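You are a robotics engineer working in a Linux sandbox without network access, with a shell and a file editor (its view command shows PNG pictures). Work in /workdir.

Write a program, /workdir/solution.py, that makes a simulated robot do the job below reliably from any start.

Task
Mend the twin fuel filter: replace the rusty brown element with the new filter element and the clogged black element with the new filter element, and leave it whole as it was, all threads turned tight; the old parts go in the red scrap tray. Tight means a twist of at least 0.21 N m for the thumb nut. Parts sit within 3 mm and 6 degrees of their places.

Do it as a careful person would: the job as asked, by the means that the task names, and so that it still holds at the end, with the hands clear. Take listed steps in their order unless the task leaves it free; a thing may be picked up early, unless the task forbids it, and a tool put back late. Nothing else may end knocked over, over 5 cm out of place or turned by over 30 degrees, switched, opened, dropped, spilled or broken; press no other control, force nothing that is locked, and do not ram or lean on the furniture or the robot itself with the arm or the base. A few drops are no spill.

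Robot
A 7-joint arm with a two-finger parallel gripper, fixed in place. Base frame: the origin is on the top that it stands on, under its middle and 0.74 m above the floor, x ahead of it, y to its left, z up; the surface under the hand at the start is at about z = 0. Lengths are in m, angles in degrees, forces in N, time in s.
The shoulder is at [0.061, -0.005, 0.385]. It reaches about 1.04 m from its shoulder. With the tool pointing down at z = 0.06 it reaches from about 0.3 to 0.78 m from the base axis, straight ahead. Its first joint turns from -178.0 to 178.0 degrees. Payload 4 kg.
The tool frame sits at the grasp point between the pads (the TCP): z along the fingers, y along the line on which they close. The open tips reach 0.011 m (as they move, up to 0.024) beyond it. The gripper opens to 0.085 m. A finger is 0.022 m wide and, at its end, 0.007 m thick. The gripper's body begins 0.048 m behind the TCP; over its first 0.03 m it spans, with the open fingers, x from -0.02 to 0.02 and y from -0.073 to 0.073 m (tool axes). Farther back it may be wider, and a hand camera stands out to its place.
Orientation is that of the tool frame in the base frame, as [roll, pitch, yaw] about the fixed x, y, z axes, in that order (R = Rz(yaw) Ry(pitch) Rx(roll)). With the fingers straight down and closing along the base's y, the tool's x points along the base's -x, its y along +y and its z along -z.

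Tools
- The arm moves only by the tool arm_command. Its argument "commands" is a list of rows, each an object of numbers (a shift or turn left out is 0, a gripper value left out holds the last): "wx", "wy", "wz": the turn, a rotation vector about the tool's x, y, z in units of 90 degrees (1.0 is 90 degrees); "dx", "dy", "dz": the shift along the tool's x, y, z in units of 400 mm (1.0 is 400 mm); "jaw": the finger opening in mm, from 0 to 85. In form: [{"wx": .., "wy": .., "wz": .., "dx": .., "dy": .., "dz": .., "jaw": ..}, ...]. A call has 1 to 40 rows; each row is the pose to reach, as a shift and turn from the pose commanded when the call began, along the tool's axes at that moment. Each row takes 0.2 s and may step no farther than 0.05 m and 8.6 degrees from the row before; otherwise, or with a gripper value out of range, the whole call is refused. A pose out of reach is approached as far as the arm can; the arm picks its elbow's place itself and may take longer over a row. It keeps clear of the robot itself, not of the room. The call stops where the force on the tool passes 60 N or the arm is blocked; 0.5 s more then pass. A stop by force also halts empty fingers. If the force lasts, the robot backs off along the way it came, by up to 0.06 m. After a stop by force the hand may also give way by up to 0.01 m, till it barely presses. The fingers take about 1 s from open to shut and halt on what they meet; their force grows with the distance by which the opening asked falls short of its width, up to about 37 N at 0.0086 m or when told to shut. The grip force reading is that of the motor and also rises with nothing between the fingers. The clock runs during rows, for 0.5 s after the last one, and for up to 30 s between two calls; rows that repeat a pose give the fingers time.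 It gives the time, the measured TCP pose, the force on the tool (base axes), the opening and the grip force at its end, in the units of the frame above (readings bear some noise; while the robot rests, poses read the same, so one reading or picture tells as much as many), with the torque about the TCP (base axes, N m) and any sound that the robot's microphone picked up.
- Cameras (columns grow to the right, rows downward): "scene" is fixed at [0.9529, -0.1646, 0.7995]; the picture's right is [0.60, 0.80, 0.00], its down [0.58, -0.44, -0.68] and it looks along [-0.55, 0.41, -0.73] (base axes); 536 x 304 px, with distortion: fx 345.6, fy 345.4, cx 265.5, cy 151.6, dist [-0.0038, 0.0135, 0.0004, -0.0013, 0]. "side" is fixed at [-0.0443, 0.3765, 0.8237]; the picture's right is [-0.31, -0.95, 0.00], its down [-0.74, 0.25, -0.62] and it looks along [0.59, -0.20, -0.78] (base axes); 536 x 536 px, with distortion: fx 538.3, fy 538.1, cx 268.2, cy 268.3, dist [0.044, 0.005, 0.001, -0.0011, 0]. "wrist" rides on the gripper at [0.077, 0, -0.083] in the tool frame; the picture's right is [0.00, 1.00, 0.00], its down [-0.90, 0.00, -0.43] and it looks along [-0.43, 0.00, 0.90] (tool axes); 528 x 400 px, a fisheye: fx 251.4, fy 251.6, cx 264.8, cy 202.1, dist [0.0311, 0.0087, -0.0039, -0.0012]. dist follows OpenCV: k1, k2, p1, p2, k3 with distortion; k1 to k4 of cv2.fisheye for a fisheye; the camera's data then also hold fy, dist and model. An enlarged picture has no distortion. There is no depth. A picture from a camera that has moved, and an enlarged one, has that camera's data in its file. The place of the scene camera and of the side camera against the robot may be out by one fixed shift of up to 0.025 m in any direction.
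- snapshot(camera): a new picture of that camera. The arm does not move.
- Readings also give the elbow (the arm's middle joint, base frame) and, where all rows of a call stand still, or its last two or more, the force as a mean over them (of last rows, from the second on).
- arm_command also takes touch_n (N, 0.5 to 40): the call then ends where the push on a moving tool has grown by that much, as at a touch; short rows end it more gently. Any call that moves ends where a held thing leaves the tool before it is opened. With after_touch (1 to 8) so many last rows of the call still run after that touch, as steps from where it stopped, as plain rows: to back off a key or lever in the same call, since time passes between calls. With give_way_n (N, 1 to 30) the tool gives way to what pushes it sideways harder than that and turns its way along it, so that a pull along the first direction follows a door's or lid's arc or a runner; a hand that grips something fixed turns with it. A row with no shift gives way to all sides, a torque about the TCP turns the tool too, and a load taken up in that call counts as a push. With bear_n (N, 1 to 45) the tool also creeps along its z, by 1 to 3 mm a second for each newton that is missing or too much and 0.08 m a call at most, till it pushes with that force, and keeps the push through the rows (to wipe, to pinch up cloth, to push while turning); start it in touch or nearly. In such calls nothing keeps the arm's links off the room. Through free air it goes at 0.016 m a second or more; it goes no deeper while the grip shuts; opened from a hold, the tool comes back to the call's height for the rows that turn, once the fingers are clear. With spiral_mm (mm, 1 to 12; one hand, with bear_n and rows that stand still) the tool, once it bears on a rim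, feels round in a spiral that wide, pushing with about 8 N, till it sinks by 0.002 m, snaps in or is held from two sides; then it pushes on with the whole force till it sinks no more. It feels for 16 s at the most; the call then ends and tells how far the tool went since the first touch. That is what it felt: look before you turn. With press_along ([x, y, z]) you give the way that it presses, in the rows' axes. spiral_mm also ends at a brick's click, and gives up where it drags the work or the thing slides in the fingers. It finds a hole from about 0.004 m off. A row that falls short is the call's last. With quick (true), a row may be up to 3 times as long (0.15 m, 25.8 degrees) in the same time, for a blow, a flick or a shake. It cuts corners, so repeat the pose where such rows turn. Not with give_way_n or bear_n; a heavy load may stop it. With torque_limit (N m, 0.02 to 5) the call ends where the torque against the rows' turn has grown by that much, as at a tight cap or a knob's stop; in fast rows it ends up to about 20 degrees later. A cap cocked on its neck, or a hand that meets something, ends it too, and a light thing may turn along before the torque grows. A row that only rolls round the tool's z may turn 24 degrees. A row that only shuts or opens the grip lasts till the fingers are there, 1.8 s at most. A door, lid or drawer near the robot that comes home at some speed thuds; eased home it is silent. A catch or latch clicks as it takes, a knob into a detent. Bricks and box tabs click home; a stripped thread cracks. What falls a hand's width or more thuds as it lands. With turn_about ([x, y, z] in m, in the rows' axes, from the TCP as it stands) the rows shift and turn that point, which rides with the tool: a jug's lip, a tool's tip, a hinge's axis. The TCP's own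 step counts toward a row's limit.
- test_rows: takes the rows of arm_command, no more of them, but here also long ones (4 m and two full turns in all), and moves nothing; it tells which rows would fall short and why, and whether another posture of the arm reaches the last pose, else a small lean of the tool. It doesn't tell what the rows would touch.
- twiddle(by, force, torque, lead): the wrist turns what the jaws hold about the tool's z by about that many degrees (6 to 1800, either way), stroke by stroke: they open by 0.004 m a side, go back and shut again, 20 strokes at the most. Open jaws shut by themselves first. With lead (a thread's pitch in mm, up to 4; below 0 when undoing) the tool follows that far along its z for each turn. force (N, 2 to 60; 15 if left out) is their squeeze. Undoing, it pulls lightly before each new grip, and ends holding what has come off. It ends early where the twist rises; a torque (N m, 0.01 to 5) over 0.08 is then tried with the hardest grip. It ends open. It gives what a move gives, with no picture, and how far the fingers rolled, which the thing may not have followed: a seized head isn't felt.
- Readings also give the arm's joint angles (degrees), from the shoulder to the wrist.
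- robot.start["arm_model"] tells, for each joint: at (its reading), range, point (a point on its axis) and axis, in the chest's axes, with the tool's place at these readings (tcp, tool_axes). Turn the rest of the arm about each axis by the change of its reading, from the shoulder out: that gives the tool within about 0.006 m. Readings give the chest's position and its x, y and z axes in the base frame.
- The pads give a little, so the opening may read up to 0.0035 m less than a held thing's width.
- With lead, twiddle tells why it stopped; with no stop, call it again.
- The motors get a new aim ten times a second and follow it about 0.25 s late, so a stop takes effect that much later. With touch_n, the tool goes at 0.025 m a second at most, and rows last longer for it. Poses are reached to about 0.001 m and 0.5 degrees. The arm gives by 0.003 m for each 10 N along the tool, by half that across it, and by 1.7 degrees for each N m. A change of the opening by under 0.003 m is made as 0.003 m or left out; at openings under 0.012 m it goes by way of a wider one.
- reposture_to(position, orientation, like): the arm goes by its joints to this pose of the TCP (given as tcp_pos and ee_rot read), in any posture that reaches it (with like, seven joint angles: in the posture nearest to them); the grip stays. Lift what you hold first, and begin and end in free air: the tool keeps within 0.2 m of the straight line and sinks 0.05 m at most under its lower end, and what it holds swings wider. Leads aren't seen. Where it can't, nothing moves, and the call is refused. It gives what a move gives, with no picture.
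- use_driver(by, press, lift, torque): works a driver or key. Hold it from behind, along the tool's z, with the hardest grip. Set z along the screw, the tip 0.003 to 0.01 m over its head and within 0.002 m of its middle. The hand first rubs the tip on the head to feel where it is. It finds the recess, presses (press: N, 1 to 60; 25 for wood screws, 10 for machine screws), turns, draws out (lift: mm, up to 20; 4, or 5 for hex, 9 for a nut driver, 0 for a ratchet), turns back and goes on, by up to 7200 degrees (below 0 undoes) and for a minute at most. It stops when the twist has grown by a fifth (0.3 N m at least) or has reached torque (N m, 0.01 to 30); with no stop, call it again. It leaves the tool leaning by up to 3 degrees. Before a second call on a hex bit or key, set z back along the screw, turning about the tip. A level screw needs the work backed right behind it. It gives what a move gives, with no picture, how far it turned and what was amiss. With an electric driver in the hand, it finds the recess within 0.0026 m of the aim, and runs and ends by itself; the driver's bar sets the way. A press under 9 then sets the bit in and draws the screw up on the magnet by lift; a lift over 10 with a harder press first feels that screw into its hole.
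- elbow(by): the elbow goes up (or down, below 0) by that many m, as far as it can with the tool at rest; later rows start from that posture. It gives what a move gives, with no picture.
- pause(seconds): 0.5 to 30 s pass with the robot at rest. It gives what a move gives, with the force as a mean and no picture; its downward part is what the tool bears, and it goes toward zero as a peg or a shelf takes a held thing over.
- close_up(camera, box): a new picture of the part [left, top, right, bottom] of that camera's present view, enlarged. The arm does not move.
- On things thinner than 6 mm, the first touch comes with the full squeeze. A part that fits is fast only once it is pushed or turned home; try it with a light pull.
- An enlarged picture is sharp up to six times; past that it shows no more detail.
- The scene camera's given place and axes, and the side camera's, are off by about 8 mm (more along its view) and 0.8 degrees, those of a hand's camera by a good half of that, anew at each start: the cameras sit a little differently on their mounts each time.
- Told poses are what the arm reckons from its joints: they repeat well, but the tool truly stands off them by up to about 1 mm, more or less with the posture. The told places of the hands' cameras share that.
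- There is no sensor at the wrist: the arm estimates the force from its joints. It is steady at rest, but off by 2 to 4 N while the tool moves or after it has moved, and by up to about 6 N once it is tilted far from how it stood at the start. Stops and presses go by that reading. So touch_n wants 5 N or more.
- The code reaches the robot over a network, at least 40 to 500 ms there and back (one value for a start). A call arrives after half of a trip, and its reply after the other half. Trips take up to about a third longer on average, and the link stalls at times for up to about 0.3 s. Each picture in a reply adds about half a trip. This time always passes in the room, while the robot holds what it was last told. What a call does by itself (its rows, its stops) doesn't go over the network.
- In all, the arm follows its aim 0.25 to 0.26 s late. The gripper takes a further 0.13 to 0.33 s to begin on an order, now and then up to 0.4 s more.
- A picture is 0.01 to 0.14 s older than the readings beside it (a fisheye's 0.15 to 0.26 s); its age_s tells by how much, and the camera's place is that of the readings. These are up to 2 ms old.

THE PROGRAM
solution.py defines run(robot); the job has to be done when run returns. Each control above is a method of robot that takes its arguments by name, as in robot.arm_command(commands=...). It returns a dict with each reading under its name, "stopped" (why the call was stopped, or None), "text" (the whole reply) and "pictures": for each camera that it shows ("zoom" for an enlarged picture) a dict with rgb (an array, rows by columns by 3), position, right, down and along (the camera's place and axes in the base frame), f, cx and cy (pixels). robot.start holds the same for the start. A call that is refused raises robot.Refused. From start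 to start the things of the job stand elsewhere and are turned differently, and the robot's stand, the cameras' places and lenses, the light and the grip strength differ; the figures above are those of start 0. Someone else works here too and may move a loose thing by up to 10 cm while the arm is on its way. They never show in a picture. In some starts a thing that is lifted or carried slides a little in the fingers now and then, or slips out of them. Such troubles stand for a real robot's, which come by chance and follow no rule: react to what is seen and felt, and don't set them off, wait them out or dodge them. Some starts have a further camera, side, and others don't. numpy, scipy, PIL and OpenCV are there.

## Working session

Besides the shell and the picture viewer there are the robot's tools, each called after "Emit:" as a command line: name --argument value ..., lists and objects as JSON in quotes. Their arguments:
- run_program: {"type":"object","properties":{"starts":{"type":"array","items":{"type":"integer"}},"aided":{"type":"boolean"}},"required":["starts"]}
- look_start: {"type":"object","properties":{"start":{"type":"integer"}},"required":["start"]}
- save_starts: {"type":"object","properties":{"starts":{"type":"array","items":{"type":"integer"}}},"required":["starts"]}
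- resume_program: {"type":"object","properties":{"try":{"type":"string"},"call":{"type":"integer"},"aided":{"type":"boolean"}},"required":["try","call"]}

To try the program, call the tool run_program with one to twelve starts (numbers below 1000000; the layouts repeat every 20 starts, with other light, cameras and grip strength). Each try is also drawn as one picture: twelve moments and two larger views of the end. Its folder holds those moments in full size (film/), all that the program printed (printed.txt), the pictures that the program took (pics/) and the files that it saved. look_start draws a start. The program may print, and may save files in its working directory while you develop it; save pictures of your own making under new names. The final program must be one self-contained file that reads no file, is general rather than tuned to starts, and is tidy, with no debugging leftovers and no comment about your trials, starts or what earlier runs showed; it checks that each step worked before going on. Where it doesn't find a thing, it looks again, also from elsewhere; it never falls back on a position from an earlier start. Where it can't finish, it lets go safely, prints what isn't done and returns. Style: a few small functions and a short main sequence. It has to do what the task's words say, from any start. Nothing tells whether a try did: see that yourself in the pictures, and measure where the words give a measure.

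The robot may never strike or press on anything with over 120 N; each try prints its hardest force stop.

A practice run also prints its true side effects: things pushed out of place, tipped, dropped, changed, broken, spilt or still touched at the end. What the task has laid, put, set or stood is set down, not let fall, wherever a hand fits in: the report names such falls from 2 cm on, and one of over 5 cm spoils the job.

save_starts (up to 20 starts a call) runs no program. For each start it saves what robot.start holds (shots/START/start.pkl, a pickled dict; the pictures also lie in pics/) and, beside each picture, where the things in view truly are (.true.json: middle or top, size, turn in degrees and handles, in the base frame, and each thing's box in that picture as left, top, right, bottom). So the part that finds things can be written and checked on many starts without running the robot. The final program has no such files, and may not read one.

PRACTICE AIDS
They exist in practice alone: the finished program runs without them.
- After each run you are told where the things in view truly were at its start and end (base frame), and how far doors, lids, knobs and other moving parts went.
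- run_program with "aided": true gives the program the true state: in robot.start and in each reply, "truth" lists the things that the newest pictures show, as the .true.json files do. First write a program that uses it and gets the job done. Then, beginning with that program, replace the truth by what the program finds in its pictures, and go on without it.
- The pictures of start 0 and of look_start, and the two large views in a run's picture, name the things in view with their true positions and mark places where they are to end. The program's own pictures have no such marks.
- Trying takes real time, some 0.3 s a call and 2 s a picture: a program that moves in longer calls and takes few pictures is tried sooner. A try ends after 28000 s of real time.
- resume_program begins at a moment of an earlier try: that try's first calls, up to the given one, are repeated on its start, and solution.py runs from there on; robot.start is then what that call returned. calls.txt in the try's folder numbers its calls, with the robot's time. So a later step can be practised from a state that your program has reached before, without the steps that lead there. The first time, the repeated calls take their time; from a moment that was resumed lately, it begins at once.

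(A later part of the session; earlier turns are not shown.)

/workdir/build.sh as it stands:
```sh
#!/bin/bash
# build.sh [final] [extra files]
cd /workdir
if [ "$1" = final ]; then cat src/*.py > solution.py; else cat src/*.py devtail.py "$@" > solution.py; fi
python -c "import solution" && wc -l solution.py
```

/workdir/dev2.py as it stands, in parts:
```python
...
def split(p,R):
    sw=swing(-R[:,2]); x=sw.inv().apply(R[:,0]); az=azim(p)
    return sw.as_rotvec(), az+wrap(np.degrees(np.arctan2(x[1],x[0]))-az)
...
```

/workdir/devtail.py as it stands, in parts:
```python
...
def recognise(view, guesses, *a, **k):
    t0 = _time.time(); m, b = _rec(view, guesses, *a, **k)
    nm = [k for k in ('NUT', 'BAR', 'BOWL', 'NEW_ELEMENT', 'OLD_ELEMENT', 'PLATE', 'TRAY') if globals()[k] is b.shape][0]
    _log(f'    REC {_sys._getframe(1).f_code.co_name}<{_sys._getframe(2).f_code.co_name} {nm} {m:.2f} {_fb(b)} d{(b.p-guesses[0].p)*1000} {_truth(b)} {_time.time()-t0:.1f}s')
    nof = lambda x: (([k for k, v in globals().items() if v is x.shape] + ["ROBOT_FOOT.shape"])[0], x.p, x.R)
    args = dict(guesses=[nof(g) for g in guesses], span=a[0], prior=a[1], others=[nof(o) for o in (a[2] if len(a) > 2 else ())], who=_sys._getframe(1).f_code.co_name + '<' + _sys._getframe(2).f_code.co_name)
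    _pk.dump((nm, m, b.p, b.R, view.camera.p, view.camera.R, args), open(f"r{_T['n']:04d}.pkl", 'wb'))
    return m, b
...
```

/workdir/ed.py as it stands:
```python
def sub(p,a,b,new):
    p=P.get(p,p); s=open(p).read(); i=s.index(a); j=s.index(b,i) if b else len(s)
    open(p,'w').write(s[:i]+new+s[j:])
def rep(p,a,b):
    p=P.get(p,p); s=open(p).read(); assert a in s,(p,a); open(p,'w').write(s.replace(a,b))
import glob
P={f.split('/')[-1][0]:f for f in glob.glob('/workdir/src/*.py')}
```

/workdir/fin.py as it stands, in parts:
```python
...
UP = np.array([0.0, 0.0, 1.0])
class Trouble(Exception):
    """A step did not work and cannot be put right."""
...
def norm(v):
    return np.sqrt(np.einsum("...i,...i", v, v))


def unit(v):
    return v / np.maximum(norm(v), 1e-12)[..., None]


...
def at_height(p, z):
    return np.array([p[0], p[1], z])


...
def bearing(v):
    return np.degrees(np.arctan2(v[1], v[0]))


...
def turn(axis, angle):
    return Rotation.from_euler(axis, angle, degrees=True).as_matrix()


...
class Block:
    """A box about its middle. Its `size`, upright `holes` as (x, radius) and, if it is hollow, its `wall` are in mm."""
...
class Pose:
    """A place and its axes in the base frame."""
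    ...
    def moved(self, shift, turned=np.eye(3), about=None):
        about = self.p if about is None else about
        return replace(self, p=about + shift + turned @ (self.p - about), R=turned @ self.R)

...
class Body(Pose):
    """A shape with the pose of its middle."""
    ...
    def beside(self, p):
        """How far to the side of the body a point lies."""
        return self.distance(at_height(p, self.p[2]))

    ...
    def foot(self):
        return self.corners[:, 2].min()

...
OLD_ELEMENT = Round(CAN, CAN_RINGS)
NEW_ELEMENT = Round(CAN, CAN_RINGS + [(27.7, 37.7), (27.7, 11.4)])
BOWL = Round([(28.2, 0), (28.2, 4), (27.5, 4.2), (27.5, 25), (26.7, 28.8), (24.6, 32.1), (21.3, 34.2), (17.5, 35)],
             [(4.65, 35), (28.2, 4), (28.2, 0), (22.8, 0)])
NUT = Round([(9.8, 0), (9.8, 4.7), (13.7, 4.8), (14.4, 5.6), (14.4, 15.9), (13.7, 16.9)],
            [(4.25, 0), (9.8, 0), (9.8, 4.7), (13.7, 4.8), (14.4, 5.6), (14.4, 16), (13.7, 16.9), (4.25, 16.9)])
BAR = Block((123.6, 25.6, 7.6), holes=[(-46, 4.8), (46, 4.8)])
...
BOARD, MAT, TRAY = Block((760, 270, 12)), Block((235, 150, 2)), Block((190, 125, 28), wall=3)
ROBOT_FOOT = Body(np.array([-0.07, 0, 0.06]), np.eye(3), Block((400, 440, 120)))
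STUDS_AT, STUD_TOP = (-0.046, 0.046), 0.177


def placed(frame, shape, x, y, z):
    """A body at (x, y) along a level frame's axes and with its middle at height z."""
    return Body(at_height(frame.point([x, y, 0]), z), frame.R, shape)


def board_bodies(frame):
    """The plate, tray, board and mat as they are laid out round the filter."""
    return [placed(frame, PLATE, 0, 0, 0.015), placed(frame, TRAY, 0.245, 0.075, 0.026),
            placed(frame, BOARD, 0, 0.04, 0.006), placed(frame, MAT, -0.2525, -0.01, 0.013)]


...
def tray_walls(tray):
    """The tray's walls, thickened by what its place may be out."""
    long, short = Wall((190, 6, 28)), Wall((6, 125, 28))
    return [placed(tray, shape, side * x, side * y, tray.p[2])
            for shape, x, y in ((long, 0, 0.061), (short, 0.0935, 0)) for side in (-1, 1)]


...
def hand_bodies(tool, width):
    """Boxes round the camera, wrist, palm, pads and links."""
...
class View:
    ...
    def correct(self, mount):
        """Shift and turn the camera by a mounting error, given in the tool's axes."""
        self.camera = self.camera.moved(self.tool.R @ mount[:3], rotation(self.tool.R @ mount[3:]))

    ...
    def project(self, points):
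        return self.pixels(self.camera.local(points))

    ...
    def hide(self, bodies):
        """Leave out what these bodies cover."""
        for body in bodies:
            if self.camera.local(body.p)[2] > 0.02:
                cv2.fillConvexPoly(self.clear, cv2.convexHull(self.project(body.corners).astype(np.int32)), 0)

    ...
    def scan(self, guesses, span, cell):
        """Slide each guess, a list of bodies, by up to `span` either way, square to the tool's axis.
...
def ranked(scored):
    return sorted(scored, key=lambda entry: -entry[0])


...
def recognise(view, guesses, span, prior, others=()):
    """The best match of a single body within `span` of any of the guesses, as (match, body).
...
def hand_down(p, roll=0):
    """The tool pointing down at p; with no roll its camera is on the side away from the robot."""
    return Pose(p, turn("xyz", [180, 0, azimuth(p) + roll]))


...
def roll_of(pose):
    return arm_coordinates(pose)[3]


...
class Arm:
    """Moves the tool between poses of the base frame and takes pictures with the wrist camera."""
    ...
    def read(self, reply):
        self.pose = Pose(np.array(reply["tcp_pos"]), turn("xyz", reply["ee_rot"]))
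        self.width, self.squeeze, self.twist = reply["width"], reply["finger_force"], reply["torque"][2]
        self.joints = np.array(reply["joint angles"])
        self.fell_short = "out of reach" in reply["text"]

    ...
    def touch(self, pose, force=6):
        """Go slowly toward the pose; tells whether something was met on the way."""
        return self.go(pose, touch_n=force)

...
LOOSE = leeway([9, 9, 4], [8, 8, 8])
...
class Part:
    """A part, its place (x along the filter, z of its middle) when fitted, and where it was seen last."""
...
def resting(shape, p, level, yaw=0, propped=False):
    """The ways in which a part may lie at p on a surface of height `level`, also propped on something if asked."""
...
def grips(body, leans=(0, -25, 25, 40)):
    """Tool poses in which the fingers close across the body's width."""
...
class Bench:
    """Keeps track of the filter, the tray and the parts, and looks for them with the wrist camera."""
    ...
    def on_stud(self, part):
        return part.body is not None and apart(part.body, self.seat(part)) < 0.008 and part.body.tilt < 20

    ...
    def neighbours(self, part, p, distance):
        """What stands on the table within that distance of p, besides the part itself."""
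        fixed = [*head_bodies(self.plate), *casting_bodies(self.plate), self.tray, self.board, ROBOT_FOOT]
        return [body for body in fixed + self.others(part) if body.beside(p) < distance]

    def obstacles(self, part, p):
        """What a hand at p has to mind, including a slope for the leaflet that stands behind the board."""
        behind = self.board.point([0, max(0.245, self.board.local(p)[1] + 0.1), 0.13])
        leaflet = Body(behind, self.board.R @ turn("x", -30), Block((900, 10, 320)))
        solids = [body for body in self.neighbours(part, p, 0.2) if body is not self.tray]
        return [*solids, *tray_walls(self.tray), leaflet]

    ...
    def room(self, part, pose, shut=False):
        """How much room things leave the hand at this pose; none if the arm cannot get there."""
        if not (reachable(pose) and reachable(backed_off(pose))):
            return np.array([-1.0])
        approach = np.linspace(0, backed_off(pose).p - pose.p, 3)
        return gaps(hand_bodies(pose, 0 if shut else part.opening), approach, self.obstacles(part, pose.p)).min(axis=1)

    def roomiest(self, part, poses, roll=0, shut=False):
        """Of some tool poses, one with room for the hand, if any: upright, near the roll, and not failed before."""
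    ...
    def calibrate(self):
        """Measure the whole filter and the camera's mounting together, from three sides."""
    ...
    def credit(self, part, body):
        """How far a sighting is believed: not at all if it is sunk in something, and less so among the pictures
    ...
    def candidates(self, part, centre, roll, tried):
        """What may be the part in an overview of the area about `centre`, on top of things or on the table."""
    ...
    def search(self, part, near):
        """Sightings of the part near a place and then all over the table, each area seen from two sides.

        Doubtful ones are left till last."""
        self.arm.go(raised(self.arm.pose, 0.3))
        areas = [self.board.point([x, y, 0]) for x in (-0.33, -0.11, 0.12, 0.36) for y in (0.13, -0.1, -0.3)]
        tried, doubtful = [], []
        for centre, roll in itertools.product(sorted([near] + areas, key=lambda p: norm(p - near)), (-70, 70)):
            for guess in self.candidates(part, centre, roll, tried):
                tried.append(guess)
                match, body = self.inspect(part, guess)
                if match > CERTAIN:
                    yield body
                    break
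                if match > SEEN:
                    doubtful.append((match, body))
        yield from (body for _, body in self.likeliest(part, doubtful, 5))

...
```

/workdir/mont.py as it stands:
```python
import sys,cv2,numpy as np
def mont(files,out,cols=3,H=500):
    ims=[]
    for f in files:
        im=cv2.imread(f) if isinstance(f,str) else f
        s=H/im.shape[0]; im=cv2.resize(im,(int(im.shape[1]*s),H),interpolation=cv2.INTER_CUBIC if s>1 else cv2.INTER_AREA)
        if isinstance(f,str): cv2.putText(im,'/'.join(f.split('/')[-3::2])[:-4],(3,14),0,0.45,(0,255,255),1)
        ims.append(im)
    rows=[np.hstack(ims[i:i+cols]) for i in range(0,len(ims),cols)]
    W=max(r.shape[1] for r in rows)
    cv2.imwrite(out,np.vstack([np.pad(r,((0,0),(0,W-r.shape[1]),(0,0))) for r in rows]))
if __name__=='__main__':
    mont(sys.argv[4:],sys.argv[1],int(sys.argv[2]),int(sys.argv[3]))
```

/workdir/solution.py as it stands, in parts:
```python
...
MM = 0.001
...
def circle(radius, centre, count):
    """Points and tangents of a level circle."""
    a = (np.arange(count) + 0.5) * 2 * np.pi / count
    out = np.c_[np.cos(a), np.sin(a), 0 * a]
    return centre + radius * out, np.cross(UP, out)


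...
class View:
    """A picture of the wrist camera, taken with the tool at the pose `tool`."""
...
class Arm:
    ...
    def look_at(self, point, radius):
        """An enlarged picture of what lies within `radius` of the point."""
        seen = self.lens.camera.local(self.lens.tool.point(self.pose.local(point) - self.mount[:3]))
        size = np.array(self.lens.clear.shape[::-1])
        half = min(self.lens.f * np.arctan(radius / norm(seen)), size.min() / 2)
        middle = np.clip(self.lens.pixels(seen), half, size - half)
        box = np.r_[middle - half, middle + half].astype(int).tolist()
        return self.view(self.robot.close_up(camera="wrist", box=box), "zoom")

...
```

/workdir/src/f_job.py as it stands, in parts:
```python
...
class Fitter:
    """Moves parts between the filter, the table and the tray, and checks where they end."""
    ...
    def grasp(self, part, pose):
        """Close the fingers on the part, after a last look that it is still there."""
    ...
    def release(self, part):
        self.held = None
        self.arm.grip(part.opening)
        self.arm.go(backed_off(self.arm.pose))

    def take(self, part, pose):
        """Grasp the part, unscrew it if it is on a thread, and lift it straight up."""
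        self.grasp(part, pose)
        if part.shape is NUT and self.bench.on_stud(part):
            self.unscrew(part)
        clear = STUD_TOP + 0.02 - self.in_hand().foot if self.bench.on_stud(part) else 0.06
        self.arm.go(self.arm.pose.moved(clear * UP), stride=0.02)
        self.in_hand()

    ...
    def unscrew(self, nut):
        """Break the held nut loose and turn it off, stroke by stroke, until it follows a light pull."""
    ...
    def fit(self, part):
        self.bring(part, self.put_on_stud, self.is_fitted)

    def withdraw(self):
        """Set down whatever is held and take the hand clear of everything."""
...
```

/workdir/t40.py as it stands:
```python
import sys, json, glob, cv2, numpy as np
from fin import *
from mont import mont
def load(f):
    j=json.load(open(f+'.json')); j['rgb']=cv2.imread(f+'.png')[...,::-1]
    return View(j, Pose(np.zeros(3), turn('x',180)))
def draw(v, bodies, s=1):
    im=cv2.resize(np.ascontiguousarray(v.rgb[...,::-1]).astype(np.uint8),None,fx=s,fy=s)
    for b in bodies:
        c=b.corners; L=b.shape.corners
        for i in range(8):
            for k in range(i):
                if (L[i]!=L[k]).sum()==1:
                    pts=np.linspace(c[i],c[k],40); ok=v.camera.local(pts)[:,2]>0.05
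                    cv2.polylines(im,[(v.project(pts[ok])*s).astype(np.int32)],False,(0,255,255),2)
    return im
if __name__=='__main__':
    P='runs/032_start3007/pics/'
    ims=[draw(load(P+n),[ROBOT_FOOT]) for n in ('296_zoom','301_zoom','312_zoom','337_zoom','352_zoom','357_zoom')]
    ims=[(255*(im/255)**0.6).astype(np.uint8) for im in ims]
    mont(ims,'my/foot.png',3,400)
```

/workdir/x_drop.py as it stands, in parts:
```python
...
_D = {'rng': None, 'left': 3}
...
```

View /workdir/my/foot.png

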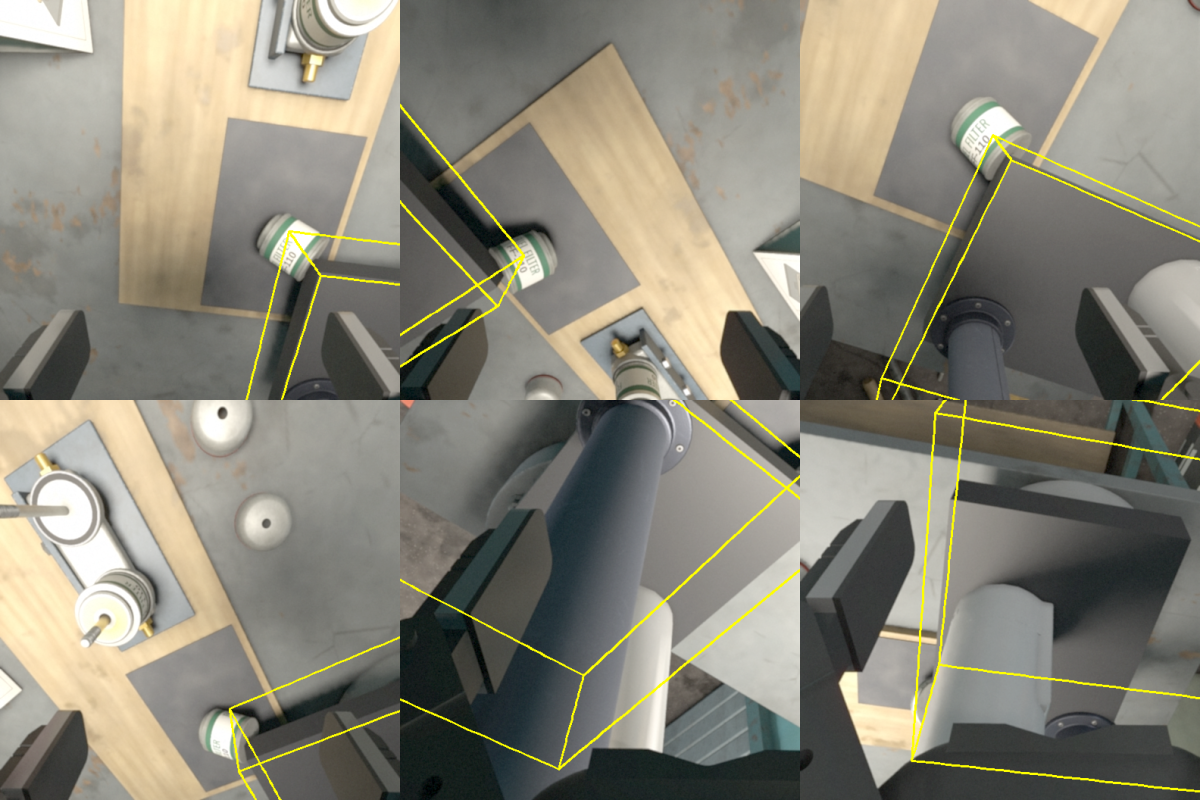

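```bash
cd /workdir && cat > t41.py <<'EOF'
from t40 import *
import pickle
print({int(f.split('/')[1]):tuple(pickle.load(open(f,'rb'))['chest position']) for f in sorted(glob.glob('shots/*/start.pkl'))[:20]})
PL=Body(np.array([-0.07,0,0.0975]),np.eye(3),Block((400,440,45)))
ims=[]
for d in sorted(glob.glob('runs/032_*'))[:9]:
    v=load(d+'/pics/000_scene'); im=draw(v,[PL],3); c=(v.project(np.array([0.05,0,0.08]))*3).astype(int)
    im=np.pad(im,((300,300),(300,300),(0,0)))[c[1]+300-180:c[1]+300+180,c[0]:c[0]+600]
    ims.append((255*(im/255)**0.55).astype(np.uint8))
mont(ims,'my/foot2.png',3,240)
EOF
timeout 100 python t41.py
```

```text
{0: (-0.0001, -0.0001, 0.3848), 1: (-0.0001, -0.0001, 0.3848), 10: (0.0001, 0.0002, 0.3847), 11: (0.0001, -0.0, 0.3849), 12: (0.0001, -0.0001, 0.3848), 13: (0.0001, 0.0, 0.3847), 14: (-0.0002, -0.0001, 0.3846), 15: (-0.0001, 0.0002, 0.3849), 16: (0.0001, 0.0001, 0.3848), 17: (-0.0, 0.0, 0.3848), 18: (0.0001, -0.0001, 0.3847), 19: (0.0, 0.0001, 0.3847), 2: (0.0, 0.0003, 0.3847), 3: (0.0, 0.0002, 0.3848), 4: (0.0, 0.0001, 0.3848), 5: (0.0, 0.0001, 0.3848), 6: (0.0, -0.0002, 0.3849), 7: (0.0, 0.0001, 0.3846), 8: (-0.0001, 0.0001, 0.385), 9: (0.0, -0.0002, 0.385)}Traceback (most recent call last):
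  File "/workdir/t41.py", line 10, in <module>
    mont(ims,'my/foot2.png',3,240)
    ~~~~^^^^^^^^^^^^^^^^^^^^^^^^^^
  File "/workdir/mont.py", line 6, in mont
    s=H/im.shape[0]; im=cv2.resize(im,(int(im.shape[1]*s),H),interpolation=cv2.INTER_CUBIC if s>1 else cv2.INTER_AREA)
      ~^~~~~~~~~~~~
ZeroDivisionError: division by zero
```

View /workdir/my/foot2.png

```text
The path /workdir/my/foot2.png does not exist. Please provide a valid path.
```

```bash
cd /workdir && sed -i '/^print/d; s/^    ims.append/    if im.shape[:2]==(360,600): ims.append/; s/\[:9\]/[:10]/' t41.py && timeout 100 python t41.py
```

```text
(no output)
```

View /workdir/my/foot2.png

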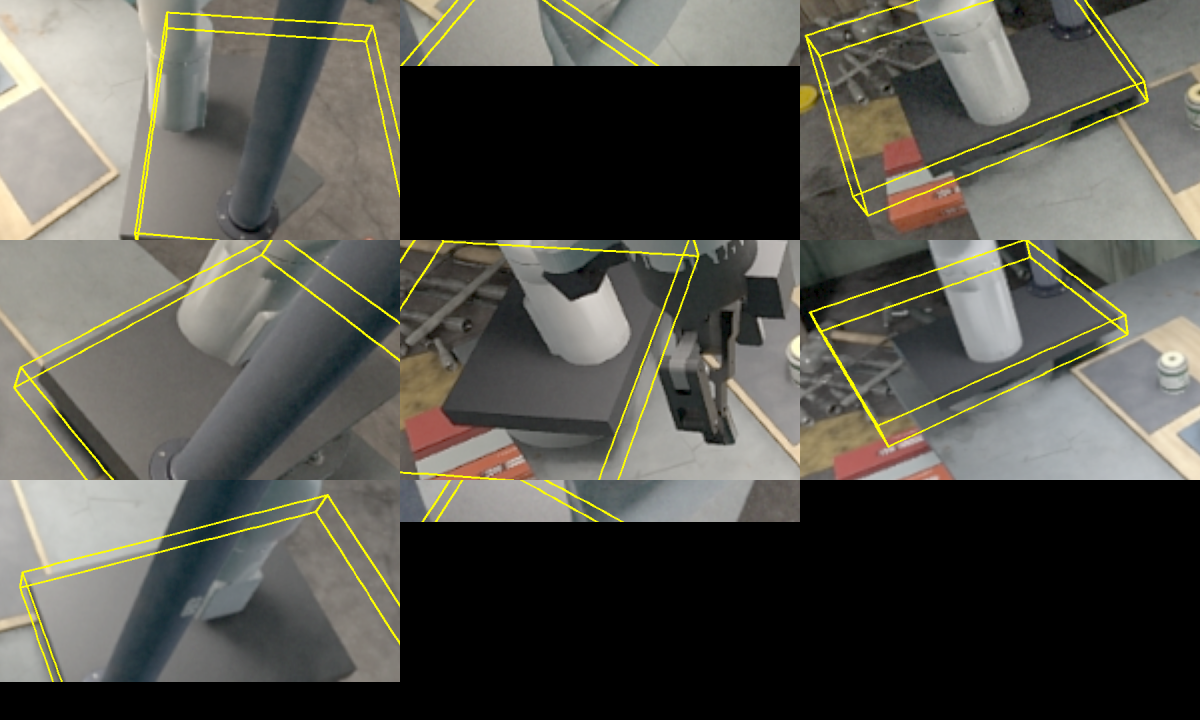

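```bash
cd /workdir && cat > t42.py <<'EOF'
from t40 import *
PL=Body(np.array([0.0,0.045,0.1]),np.eye(3),Block((256,346,40)))
MAST=Body(np.array([-0.06,0.16,0.52]),np.eye(3),Block((80,80,800)))
PED=Body(np.array([0.0,0.0,0.04]),np.eye(3),Block((200,200,80)))
P='runs/032_start3007/pics/'
ims=[draw(load(P+n),[PL,MAST]) for n in ('296_zoom','301_zoom','312_zoom','322_zoom','352_zoom','357_zoom','345_zoom','359_zoom')]
ims=[(255*(im/255)**0.5).astype(np.uint8) for im in ims]
mont(ims,'my/foot.png',4,360)
EOF
timeout 100 python t42.py
```

```text
(no output)
```

View /workdir/my/foot.png

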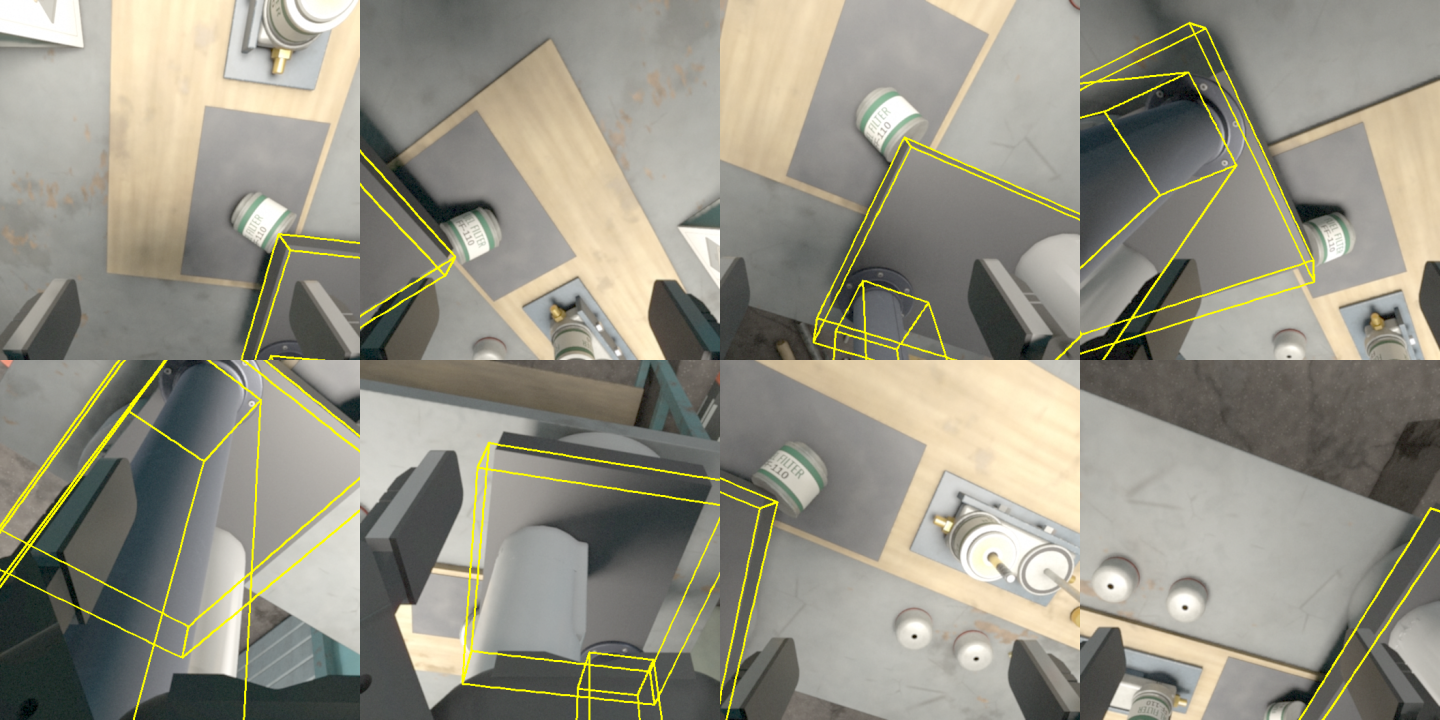

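```bash
cd /workdir && cp -r src src_bak_e && cat > /tmp/e.py <<'EOF'
from ed import *
rep('b','''ROBOT_FOOT = Body(np.array([-0.07, 0, 0.06]), np.eye(3), Block((400, 440, 120)))
STUDS_AT, STUD_TOP = (-0.046, 0.046), 0.177
''','''STUDS_AT, STUD_TOP = (-0.046, 0.046), 0.177

# The robot's own stand overhangs its pedestal and bears a mast.
STAND = Body(np.array([0.013, 0.035, 0.1]), np.eye(3), Block((230, 366, 40)))
PEDESTAL = Body(np.array([0.0, 0.035, 0.04]), np.eye(3), Block((210, 300, 80)))
MAST = Body(np.array([-0.05, 0.17, 0.4]), np.eye(3), Block((100, 100, 560)))
''')
rep('e','self.board, ROBOT_FOOT]','self.board, STAND]')
rep('e','return [*solids, *tray_walls(self.tray), leaflet]','return [*solids, *tray_walls(self.tray), leaflet, PEDESTAL, MAST]')
rep('e','''        tried, doubtful = [], []
        for centre, roll in itertools.product(sorted([near] + areas, key=lambda p: norm(p - near)), (-70, 70)):
''','''        areas = [near] + [p for p in areas if STAND.beside(p) > 0.05]
        tried, doubtful = [], []
        for centre, roll in itertools.product(sorted(areas, key=lambda p: norm(p - near)), (-70, 70)):
''')
rep('/workdir/devtail.py','ROBOT_FOOT.shape','STAND.shape')
EOF
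PYTHONPATH=/workdir python /tmp/e.py && cat src/*.py > fin.py && cat > t43.py <<'EOF'
from t40 import *
import pickle
P='runs/032_start3007/pics/'
zs=[f[:-5] for f in sorted(glob.glob(P+'*_zoom.json'))]
class Fake:
    mount=np.zeros(6); width=0.085; queue=[]
    def go(s,*p,**k): s.pose=p[-1]
    def look_at(s,point,r):
        v=load(s.queue.pop(0)); s.pose=v.tool=Pose(v.camera.p-s.pose.R@[0.077,0,-0.083],s.pose.R)
        v.correct(s.mount); v.hide(hand_bodies(s.pose,s.width)[2:]); s.last=v; return v
    def overlook(s,point,r,roll,jaw=None):
        s.pose=hand_down(point,roll); return s.look_at(point,r)
def parts():
    sides = list(zip(("first", "second"), STUDS_AT))
    nuts = [Part(f"{side} thumb nut", NUT, x, 0.1675) for side, x in sides]
    bar = Part("clamp bar", BAR, 0, 0.155)
    bowls = [Part(f"{side} bowl", BOWL, x, 0.134) for side, x in sides]
    old = [Part(f"{side} old element", OLD_ELEMENT, x, 0.094) for side, x in sides]
    new = [Part(f"{side} new element", NEW_ELEMENT, x, 0.094) for side, x in sides]
    return [*nuts,bar,*bowls,*old,*new]
np.set_printoptions(precision=3,suppress=True)
arm=Fake(); ps=parts(); b=Bench(arm,ps); b.plate=board_bodies(Pose(np.array([0.38,0.255,0]),np.eye(3)))[0]
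arm.queue=zs[:5]; print(b.calibrate(), arm.mount.round(5).tolist(), b.plate.p)
for p,xyz in zip(ps,[(0.54,0.212,0.021),(0.6,0.212,0.021),(0.551,0.086,0.004),(0.331,0.095,0.018),(0.43,0.096,0.018),(0.572,0.35,0.046),(0.623,0.312,0.046),(0.334,0.255,0.094)]):
    p.body=Body(np.array(xyz),np.eye(3),p.shape)
part=ps[-1]
for n,c,roll in (('296',(0.144,0.333),-70),('301',(0.144,0.333),70),('337',(0.27,0.195),-70),('345',(0.27,0.195),70),('312',(0.05,0.195),-70)):
    arm.queue=[P+n+'_zoom']
    cs=b.candidates(part,np.array([*c,0.1]),roll,[])
    print(n,[(x.p,round(x.tilt)) for x in cs])
    v=load(P+n+'_zoom'); v.tool=arm.pose; v.correct(arm.mount)
    for prop in (False,True):
        sc,(x,)=ranked(arm.last.scan([[g] for g in resting(part.shape,np.array([0.125,0.233,0]),0.008,propped=prop)],0.033,0.00112))[0]
        print('   scan',prop,round(sc,2),x.p,round(x.tilt),round(bearing(x.axis)),b.credit(part,x))
    m,x=recognise(v,[x]+resting(part.shape,x.p,x.foot,0,True),0.02,LOOSE,[STAND]); print('   rec',round(m,2),x.p,round(x.tilt),round(bearing(x.axis)))
    g=b.roomiest(part,grips(x)); print('   grip',g and (g.p,round(g.tilt),round(roll_of(g)),b.room(part,g).min().round(3)))
EOF
timeout 500 python t43.py
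```

```text
True [-0.00534, -0.00105, -0.00059, 0.00682, 0.00169, -0.00288] [0.381 0.255 0.015]
296 [(array([0.128, 0.245, 0.046]), 20), (array([0.299, 0.297, 0.086]), 90), (array([0.061, 0.251, 0.036]), 90)]
   scan False 0.39 [0.136 0.245 0.038] 180 0 1.0
   scan True 0.6 [0.127 0.234 0.042] 115 65 1.0
   rec 0.44 [0.127 0.235 0.049] 120 70
   grip (array([0.13 , 0.243, 0.056]), 155, -4, np.float64(0.025))
301 [(array([0.124, 0.25 , 0.038]), 180), (array([0.021, 0.297, 0.036]), 90), (array([0.021, 0.257, 0.036]), 90)]
   scan False 0.41 [0.123 0.251 0.038] 180 0 1.0
   scan True 0.5 [0.126 0.236 0.042] 115 82 1.0
   rec 0.48 [0.126 0.236 0.05 ] 121 72
   grip (array([0.129, 0.244, 0.057]), 155, -2, np.float64(0.026))
337 [(array([0.414, 0.234, 0.094]), 0), (array([0.341, 0.225, 0.154]), 0), (array([0.135, 0.239, 0.046]), 20), (array([0.223, 0.176, 0.036]), 90), (array([0.118, 0.251, 0.036]), 90)]
   scan False 0.38 [0.133 0.24  0.046] 20 -40 1.0
   scan True 0.63 [0.122 0.239 0.042] 115 65 1.0
   rec 0.47 [0.128 0.232 0.052] 122 70
   grip (array([0.131, 0.24 , 0.059]), 155, -4, np.float64(0.026))
345 [(array([0.325, 0.27 , 0.152]), 90), (array([0.131, 0.234, 0.038]), 180), (array([0.357, 0.273, 0.152]), 90)]
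   scan False 0.38 [0.13  0.24  0.046] 20 40 1.0
   scan True 0.65 [0.127 0.235 0.042] 115 65 1.0
   rec 0.45 [0.127 0.234 0.048] 122 69
   grip (array([0.13 , 0.242, 0.055]), 155, -5, np.float64(0.024))
312 [(array([0.125, 0.229, 0.038]), 180), (array([-0.003,  0.211,  0.158]), 20), (array([-0.021,  0.196,  0.158]), 20), (array([0.129, 0.251, 0.036]), 90)]
   scan False 0.4 [0.126 0.23  0.038] 180 0 1.0
   scan True 0.6 [0.128 0.235 0.042] 115 65 1.0
   rec 0.49 [0.126 0.234 0.05 ] 122 71
   grip (array([0.129, 0.242, 0.057]), 155, -3, np.float64(0.026))
```

```bash
cd /workdir && cat > x_resume.py <<'EOF'


def _run(robot):
    s0 = _pk.load(open('/workdir/shots/7/start.pkl', 'rb'))
    shot = robot.snapshot(camera="wrist")
    robot.start = {**s0, **robot.start, "pictures": shot["pictures"], "arm_model": s0["arm_model"]}
    sides = list(zip(("first", "second"), STUDS_AT))
    nuts = [Part(f"{side} thumb nut", NUT, x, 0.1675) for side, x in sides]
    bar = Part("clamp bar", BAR, 0, 0.155)
    bowls = [Part(f"{side} bowl", BOWL, x, 0.134) for side, x in sides]
    old = [Part(f"{side} old element", OLD_ELEMENT, x, 0.094) for side, x in sides]
    new = [Part(f"{side} new element", NEW_ELEMENT, x, 0.094) for side, x in sides]
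    ps = [*nuts, bar, *bowls, *old, *new]
    arm = Arm(robot); arm.mount = np.array([-0.00534, -0.00105, -0.00059, 0.00682, 0.00169, -0.00288])
    bench = Bench(arm, ps); fitter = Fitter(arm, bench)
    bench.plate, bench.tray, bench.board, _ = board_bodies(Pose(np.array([0.381, 0.255, 0]), np.eye(3)))
    for p, xyz in zip(ps, [(0.54,0.212,0.021),(0.6,0.212,0.021),(0.551,0.086,0.004),(0.331,0.095,0.018),(0.43,0.096,0.018),(0.572,0.35,0.046),(0.623,0.312,0.046),(0.334,0.255,0.094),(0.146,0.299,0.044)]):
        p.body = Body(np.array(xyz), turn("z", -29), p.shape)
    bench.failures.append(arm.pose); fitter.release(new[1])
    for p in (new[1], *bowls, bar):
        fitter.fit(p)
    fitter.withdraw()
EOF
./build.sh x_resume.py
```

```text
1507 solution.py
```

Emit:
resume_program --try "032_start3007" --call 249 --aided true

```text
start 3007: the program ran to its end; ended at 728 s after 124 calls; force stops 0; side effects: none; picture: runs/035_start3007/film.png
truly, at the start (base frame, m): clamp bar middle [0.38, 0.255, 0.155], turned 0.0 degrees; new filter element middle [0.272, 0.408, 0.042], turned 10.0 degrees; filter bowl middle [0.334, 0.255, 0.134], turned 0.0 degrees; new filter element middle [0.146, 0.299, 0.044], turned 37.0 degrees; filter bowl middle [0.426, 0.255, 0.134], turned 0.0 degrees; thumb nut middle [0.334, 0.255, 0.167], turned 0.0 degrees; thumb nut middle [0.426, 0.255, 0.167], turned 0.0 degrees; rusty brown element middle [0.334, 0.255, 0.094], turned 0.0 degrees; clogged black element middle [0.426, 0.255, 0.094], turned 0.0 degrees; scrap top [0.625, 0.33, 0.016], turned 0.0 degrees; twin filter head middle [0.38, 0.255, 0.095], turned 0.0 degrees
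truly, at the end (base frame, m): clamp bar middle [0.38, 0.255, 0.155], turned 0.0 degrees; new filter element middle [0.334, 0.254, 0.094], turned 71.0 degrees; filter bowl middle [0.334, 0.254, 0.134], turned 1.0 degrees; new filter element middle [0.426, 0.255, 0.094], turned 171.0 degrees; filter bowl middle [0.426, 0.255, 0.134], turned 0.0 degrees; thumb nut middle [0.54, 0.212, 0.021], turned 75.0 degrees; thumb nut middle [0.6, 0.212, 0.021], turned 138.0 degrees; rusty brown element middle [0.572, 0.35, 0.046], turned 76.0 degrees; clogged black element middle [0.623, 0.312, 0.046], turned 60.0 degrees; scrap top [0.625, 0.33, 0.016], turned 0.0 degrees; twin filter head middle [0.38, 0.255, 0.095], turned 0.0 degrees; filter board middle [0.38, 0.296, 0.007], turned 0.0 degrees; red scrap tray middle [0.625, 0.33, 0.026], turned 0.0 degrees; leaflet middle [0.483, 0.581, 0.133], turned 6.0 degrees
```

```bash
cd /workdir && cat > /tmp/e.py <<'EOF'
from ed import *
rep('f','''        """Grasp the part, unscrew it if it is on a thread, and lift it straight up."""
        self.grasp(part, pose)
        if part.shape is NUT and self.bench.on_stud(part):
            self.unscrew(part)
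''','''        """Grasp the part, free it from its thread or from under the stand, and lift it straight up."""
        self.grasp(part, pose)
        overhung = part.body.size + 0.01 - STAND.beside(part.body.p)
        if part.shape is NUT and self.bench.on_stud(part):
            self.unscrew(part)
        elif overhung > 0:
            outward = unit(at_height(part.body.p - STAND.p, 0))
            self.arm.touch(self.arm.pose.moved((overhung + 0.02) * outward + 0.02 * UP), 10)
''')
EOF
PYTHONPATH=/workdir python /tmp/e.py; for s in 66 72; do ls runs/027_start$s/c0001.pkl; grep -h "calibrate ->" runs/027_start$s/log.txt | cut -c1-150; grep -h -A3 "DEV DROP" runs/027_start$s/log.txt | sed -n 6,10p | cut -c1-110; done; grep -c . runs/035_start3007/log.txt; grep "^==\|!!" runs/035_start3007/log.txt | tr '\n' ' '; cat x_drop.py
```

```text
runs/027_start66/c0001.pkl
    calibrate -> True [  4.5   1.9 -11.2] [-0.1 -0.2 -0.2] [480.  205.4  15. ] tilt 0.0 yaw 0.1 ERR [  0.    0.4 -80. ] T tilt 0 yaw 0.0
!! Slip DEV DROP
#329 send<grip 1  798.9s p[378.4 182.8 226.2] r[179.9, -0.4, 21.4] F[0.5 0.4 0. ] T0.07 w75.2 q-5,-12
#330 send<go 2  800.0s p[378.3 183.1 286.2] r[179.9, -0.6, 21.4] F[-0.2  0.9 -0.6] T0.03 w75.2 q-5,-11
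== search first bowl
runs/027_start72/c0001.pkl
    calibrate -> True [ 1.5 -0.9 -6.3] [-0.3  0.  -0.3] [479.9 254.8  15. ] tilt 0.0 yaw 0.1 ERR [ -0.1  -0.2 -80. ] T tilt 0 yaw 0.0
!! Slip DEV DROP
#329 send<grip 1  775.8s p[381.5 224.5 225.7] r[-179.9, 0.3, 30.1] F[ 0.  -0.4 -1.7] T-0.01 w75.2 q-30,-24
#330 send<go 2  777.0s p[381.7 224.6 285.6] r[-179.9, 0.3, 30.1] F[-2.1  0.8 -1.4] T-0.05 w75.2 q-32,-19
== search first bowl
161
== fit second new element == search second new element == turn_over second new element == turn_over second new element == search second new element == fit first bowl == fit second bowl == fit clamp bar # dev only: let parts fall at random moments of a carry to practise the recovery
_send = Arm.send
_D = {'rng': None, 'left': 3}
def send(self, steps, jaw=None, **limits):
    if _D['rng'] is None: _D['rng'] = np.random.default_rng(int(self.lens.f * 1e4) + SEED)
    f = _sys._getframe(1); names = []
    while f: names.append(f.f_code.co_name); f = f.f_back
    if ('travel' in names or 'carry' in names) and ('set_down' in names or 'put_on_stud' in names) and 'turn_over' not in names and 'withdraw' not in names and _D['left'] and _D['rng'].random() < PDROP:
        _D['left'] -= 1
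        k = int(_D['rng'].integers(0, len(steps)))
        keys, units = ("dx", "dy", "dz", "wx", "wy", "wz"), np.repeat([0.4, np.pi / 2], 3)
        rows = [dict(zip(keys, (s / units).tolist()), **({'jaw': self.width * 1000 + 6} if i >= k else {})) for i, s in enumerate(steps[:k + 4])]
        self.read(self.robot.arm_command(commands=rows))
        self.robot.pause(seconds=1)
        raise Slip('DEV DROP')
    return _send(self, steps, jaw, **limits)
Arm.send = send
send.__code__ = send.__code__.replace(co_name='send')
SEED, PDROP = 5, 0.2
```

```bash
cd /workdir && cat > x_rep.py <<'EOF'

_D['left'] = 2
_run2 = run
def run(robot):
    global REPLAY
    REPLAY = ('/workdir/runs/027_start%d' % (66 if robot.start['clock'] > 790 else 72), 330)
    _run2(robot)
def _stop(self, nut): raise Trouble("DEV: enough")
Fitter.tighten = _stop
EOF
./build.sh x_drop.py x_rep.py
```

```text
1517 solution.py
```

Emit:
resume_program --try "027_start72" --call 330 --aided true

```text
start 72: the program ran to its end; ended at 1153 s after 155 calls; force stops 0; side effects: none; picture: runs/036_start72/film.png
truly, at the start (base frame, m): clamp bar middle [0.48, 0.255, 0.155], turned 0.0 degrees; new filter element middle [0.414, 0.405, 0.042], turned -173.0 degrees; filter bowl middle [0.434, 0.255, 0.134], turned 0.0 degrees; new filter element middle [0.256, 0.265, 0.044], turned 163.0 degrees; filter bowl middle [0.526, 0.255, 0.134], turned 0.0 degrees; thumb nut middle [0.434, 0.255, 0.167], turned 0.0 degrees; thumb nut middle [0.526, 0.255, 0.167], turned 0.0 degrees; rusty brown element middle [0.434, 0.255, 0.094], turned 0.0 degrees; clogged black element middle [0.526, 0.255, 0.094], turned 0.0 degrees; scrap top [0.725, 0.33, 0.016], turned 0.0 degrees
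truly, at the end (base frame, m): clamp bar middle [0.65, 0.086, 0.004], turned -30.0 degrees; new filter element middle [0.434, 0.254, 0.094], turned 173.0 degrees; filter bowl middle [0.136, 0.058, 0.018], turned -160.0 degrees; new filter element middle [0.526, 0.254, 0.094], turned 43.0 degrees; filter bowl middle [0.53, 0.094, 0.018], turned -15.0 degrees; thumb nut middle [0.641, 0.211, 0.021], turned 94.0 degrees; thumb nut middle [0.7, 0.211, 0.021], turned 137.0 degrees; rusty brown element middle [0.672, 0.35, 0.046], turned 77.0 degrees; clogged black element middle [0.724, 0.311, 0.046], turned 0.0 degrees; scrap top [0.725, 0.33, 0.016], turned 0.0 degrees; twin filter head middle [0.48, 0.255, 0.095], turned 0.0 degrees; filter board middle [0.48, 0.295, 0.007], turned 0.0 degrees
The first old element slipped from the fingers and has to be picked up again
The first bowl slipped from the fingers and has to be picked up again
Stopped, as the first bowl is not to be seen. Not done: fit the first bowl; fit the second bowl; fit the clamp bar; tighten the first thumb nut; tighten the second thumb nut; check on the first old element; check on the second old element
```

Emit:
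resume_program --try "027_start66" --call 330 --aided true

```text
start 66: the program ran to its end; ended at 1236 s after 200 calls; force stops 0; side effects: none; picture: runs/037_start66/film.png
truly, at the start (base frame, m): clamp bar middle [0.48, 0.205, 0.155], turned 0.0 degrees; new filter element middle [0.243, 0.246, 0.044], turned -80.0 degrees; filter bowl middle [0.434, 0.205, 0.134], turned 0.0 degrees; new filter element middle [0.327, 0.258, 0.044], turned 100.0 degrees; filter bowl middle [0.526, 0.205, 0.134], turned 0.0 degrees; thumb nut middle [0.434, 0.205, 0.167], turned 0.0 degrees; thumb nut middle [0.526, 0.205, 0.167], turned 0.0 degrees; rusty brown element middle [0.434, 0.205, 0.094], turned 0.0 degrees; clogged black element middle [0.526, 0.205, 0.094], turned 0.0 degrees; scrap top [0.725, 0.28, 0.016], turned 0.0 degrees
truly, at the end (base frame, m): clamp bar middle [0.48, 0.205, 0.155], turned 0.0 degrees; new filter element middle [0.526, 0.204, 0.094], turned 160.0 degrees; filter bowl middle [0.434, 0.205, 0.134], turned -4.0 degrees; new filter element middle [0.434, 0.205, 0.094], turned 140.0 degrees; filter bowl middle [0.526, 0.205, 0.134], turned -1.0 degrees; thumb nut middle [0.64, 0.161, 0.021], turned 73.0 degrees; thumb nut middle [0.699, 0.161, 0.021], turned 128.0 degrees; rusty brown element middle [0.673, 0.301, 0.046], turned 74.0 degrees; clogged black element middle [0.724, 0.26, 0.046], turned -19.0 degrees; scrap top [0.725, 0.28, 0.016], turned 0.0 degrees; twin filter head middle [0.48, 0.205, 0.095], turned 0.0 degrees; filter board middle [0.48, 0.245, 0.007], turned 0.0 degrees; red scrap tray middle [0.725, 0.28, 0.026], turned 0.0 degrees; leaflet middle [0.506, 0.547, 0.133], turned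 2.0 degrees
The first old element slipped from the fingers and has to be picked up again
The first bowl slipped from the fingers and has to be picked up again
Stopped, as DEV: enough. Not done: tighten the first thumb nut; tighten the second thumb nut; check on the first old element; check on the second old element
```

```bash
cd /workdir && ./build.sh final && sed -n '/^#330 /,$p' runs/036_start72/log.txt | grep "cands\|REC\|^==\|!!" | grep -n "\[ *1[0-9][0-9]\.[0-9 ] *[3-8][0-9]\.\|^==\|!!" | cut -c1-210 | head -30
```

```text
1413 solution.py
1:== search first bowl
6:    REC inspect<search BOWL 0.23 [260.  146.   58.6] tilt 90.0 yaw 0.0 d[17.4  3.7 22.4] ERR [124.   88.   40.6] T tilt 180 yaw -160.0 0.6s
7:    REC inspect<search BOWL 0.24 [311.3 142.1  61.3] tilt 90.0 yaw 180.0 d[ 9.7 -1.2 25.1] ERR [175.3  84.1  43.3] T tilt 180 yaw -160.0 0.6s
87:    REC inspect<search BOWL 0.22 [670.2 174.1  37.6] tilt 81.9 yaw 90.0 d[-20.3   3.9   1.6] ERR [140.2  80.1  19.6] T tilt 0 yaw -15.0 0.6s
91:    REC inspect<search BOWL 0.19 [691.2 134.1  32.2] tilt 93.4 yaw 123.8 d[-16.3   0.1  -4.1] ERR [161.2  40.1  14.2] T tilt 0 yaw -15.0 0.6s
126:!! Astray the first bowl is not to be seen
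```

```bash
cd /workdir && cat > t44.py <<'EOF'
import pickle, glob, cv2, numpy as np
from solution import *
from mont import mont
from t40 import draw
mount=np.r_[np.array([1.5,-0.9,-6.3])*MM,np.radians([-0.3,0,-0.3])]
T=np.array([0.136,0.058,0.018]); ims=[]
for n in range(331,420):
    r=pickle.load(open(f'runs/036_start72/c{n:04d}.pkl','rb'))
    if r['_name']!='close_up': continue
    v=View(r['pictures']['zoom'],Pose(np.array(r['tcp_pos']),turn('xyz',r['ee_rot']))); v.correct(mount)
    px=v.project(T)
    if v.f<600: print(n,np.round(r['tcp_pos'],2),np.round(v.camera.p,2),px.round(),v.rgb.shape[:2])
    if v.f<600 and (px>-20).all() and (px<np.array(v.rgb.shape[1::-1])+20).all():
        im=draw(v,[STAND]); cv2.circle(im,tuple(px.astype(int)),45,(0,0,255),2); cv2.putText(im,str(n),(10,50),0,1.5,(0,255,255),3); ims.append(im)
mont(ims[:4],'my/f72.png',4,320)
EOF
timeout 100 python t44.py; sed -n '/^#330 /,$p' runs/036_start72/log.txt | grep "cands" | head -8 | cut -c1-200
```

```text
    cands 0.53 [324.5 178.2  36.1] tilt 90.0 yaw 90.0; 0.50 [442.5 231.9 151. ] tilt 90.0 yaw -129.1; 0.50 [521.5 237.7 141.1] tilt 0.0 yaw 0.0; 0.47 [242.6 142.3  36.2] tilt 90.0 yaw -90.0;
    cands 0.53 [399.7 296.1  78.2] tilt 90.0 yaw -90.0; 0.50 [327.6 209.9  36.1] tilt 90.0 yaw 180.0; 0.49 [327.6 292.7  36.3] tilt 90.0 yaw 180.0; 0.46 [356.1 240.4  36.2] tilt 90.0 yaw 180.0;
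    cands 0.48 [382.5 171.1  36.2] tilt 90.0 yaw 90.0; 0.47 [521.1 178.8  36.2] tilt 90.0 yaw -90.0; 0.46 [491.8 178.8  36.2] tilt 90.0 yaw -90.0; 0.43 [433.9 225.6 149. ] tilt 20.0 yaw 160.0;
    cands 0.43 [424.  266.  149.2] tilt 20.0 yaw 120.0; 0.43 [328.  205.9  36.1] tilt 90.0 yaw 180.0; 0.42 [398.9 291.1  78.1] tilt 90.0 yaw -90.0; 0.41 [328.  291.1  36.1] tilt 90.0 yaw 180.0;
    cands 0.40 [455.1 333.4  36.2] tilt 90.0 yaw 90.0; 0.40 [364.7 411.   35.9] tilt 90.0 yaw -90.0; 0.39 [542.5 529.9  35.9] tilt 90.0 yaw 170.8; 0.32 [484.6 289.8  85.9] tilt 90.0 yaw -90.0;
    cands 0.49 [499.8 461.1  36.2] tilt 90.0 yaw 116.6; 0.47 [477.  458.9  36.1] tilt 90.0 yaw 90.0; 0.47 [486.7 501.4  36.1] tilt 90.0 yaw 90.0;
    cands 0.65 [718.5 278.5 101.4] tilt 20.0 yaw 80.0; 0.63 [670.8 319.1  93. ] tilt 0.0 yaw 0.0; 0.54 [619.1 322.   36.2] tilt 90.0 yaw 180.0; 0.54 [655.2 299.3  36.2] tilt 90.0 yaw 0.0;
    cands 0.69 [708.1 311.   92.6] tilt 0.0 yaw 0.0; 0.66 [662.7 345.   93.1] tilt 0.0 yaw 0.0; 0.51 [718.3 257.7  36.1] tilt 90.0 yaw -90.0; 0.48 [662.9 291.6  36.2] tilt 90.0 yaw 90.0;Traceback (most recent call last):
  File "/workdir/t44.py", line 10, in <module>
    v=View(r['pictures']['zoom'],Pose(np.array(r['tcp_pos']),turn('xyz',r['ee_rot']))); v.correct(mount)
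                                               ~^^^^^^^^^^^
KeyError: 'tcp_pos'
```

View /workdir/my/f72.png

```text
The path /workdir/my/f72.png does not exist. Please provide a valid path.
```

```bash
cd /workdir && python - <<'EOF'
s=open('t44.py').read()
s=s.replace("    if r['_name']!='close_up': continue\n","    if r['_name']!='close_up': last=r; continue\n    r={**last,**r}\n").replace("range(331,420)","range(331,480)").replace("    if v.f<600: print","    if v.f<600 and r['tcp_pos'][0]<0.45: print")
open('t44.py','w').write(s)
EOF
timeout 100 python t44.py
```

```text
333 [0.41 0.2  0.3 ] [0.48 0.16 0.39] [542. 387.] (528, 528)
340 [0.37 0.26 0.3 ] [0.35 0.34 0.39] [-28. 380.] (528, 528)
347 [0.4  0.17 0.3 ] [0.46 0.12 0.39] [518. 384.] (528, 528)
354 [0.36 0.23 0.3 ] [0.34 0.31 0.39] [ -6. 367.] (528, 528)
361 [0.41 0.41 0.3 ] [0.48 0.39 0.39] [672. 401.] (528, 528)
367 [0.35 0.46 0.3 ] [0.3  0.52 0.39] [-121.  443.] (528, 528)
386 [ 0.38 -0.04  0.3 ] [ 0.41 -0.12  0.39] [458. 412.] (528, 528)
392 [0.38 0.03 0.3 ] [0.41 0.11 0.39] [ -6. 309.] (528, 528)
412 [0.19 0.43 0.3 ] [0.27 0.44 0.39] [642. 347.] (528, 528)
417 [0.11 0.45 0.3 ] [0.05 0.49 0.39] [-43. 446.] (528, 528)
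```

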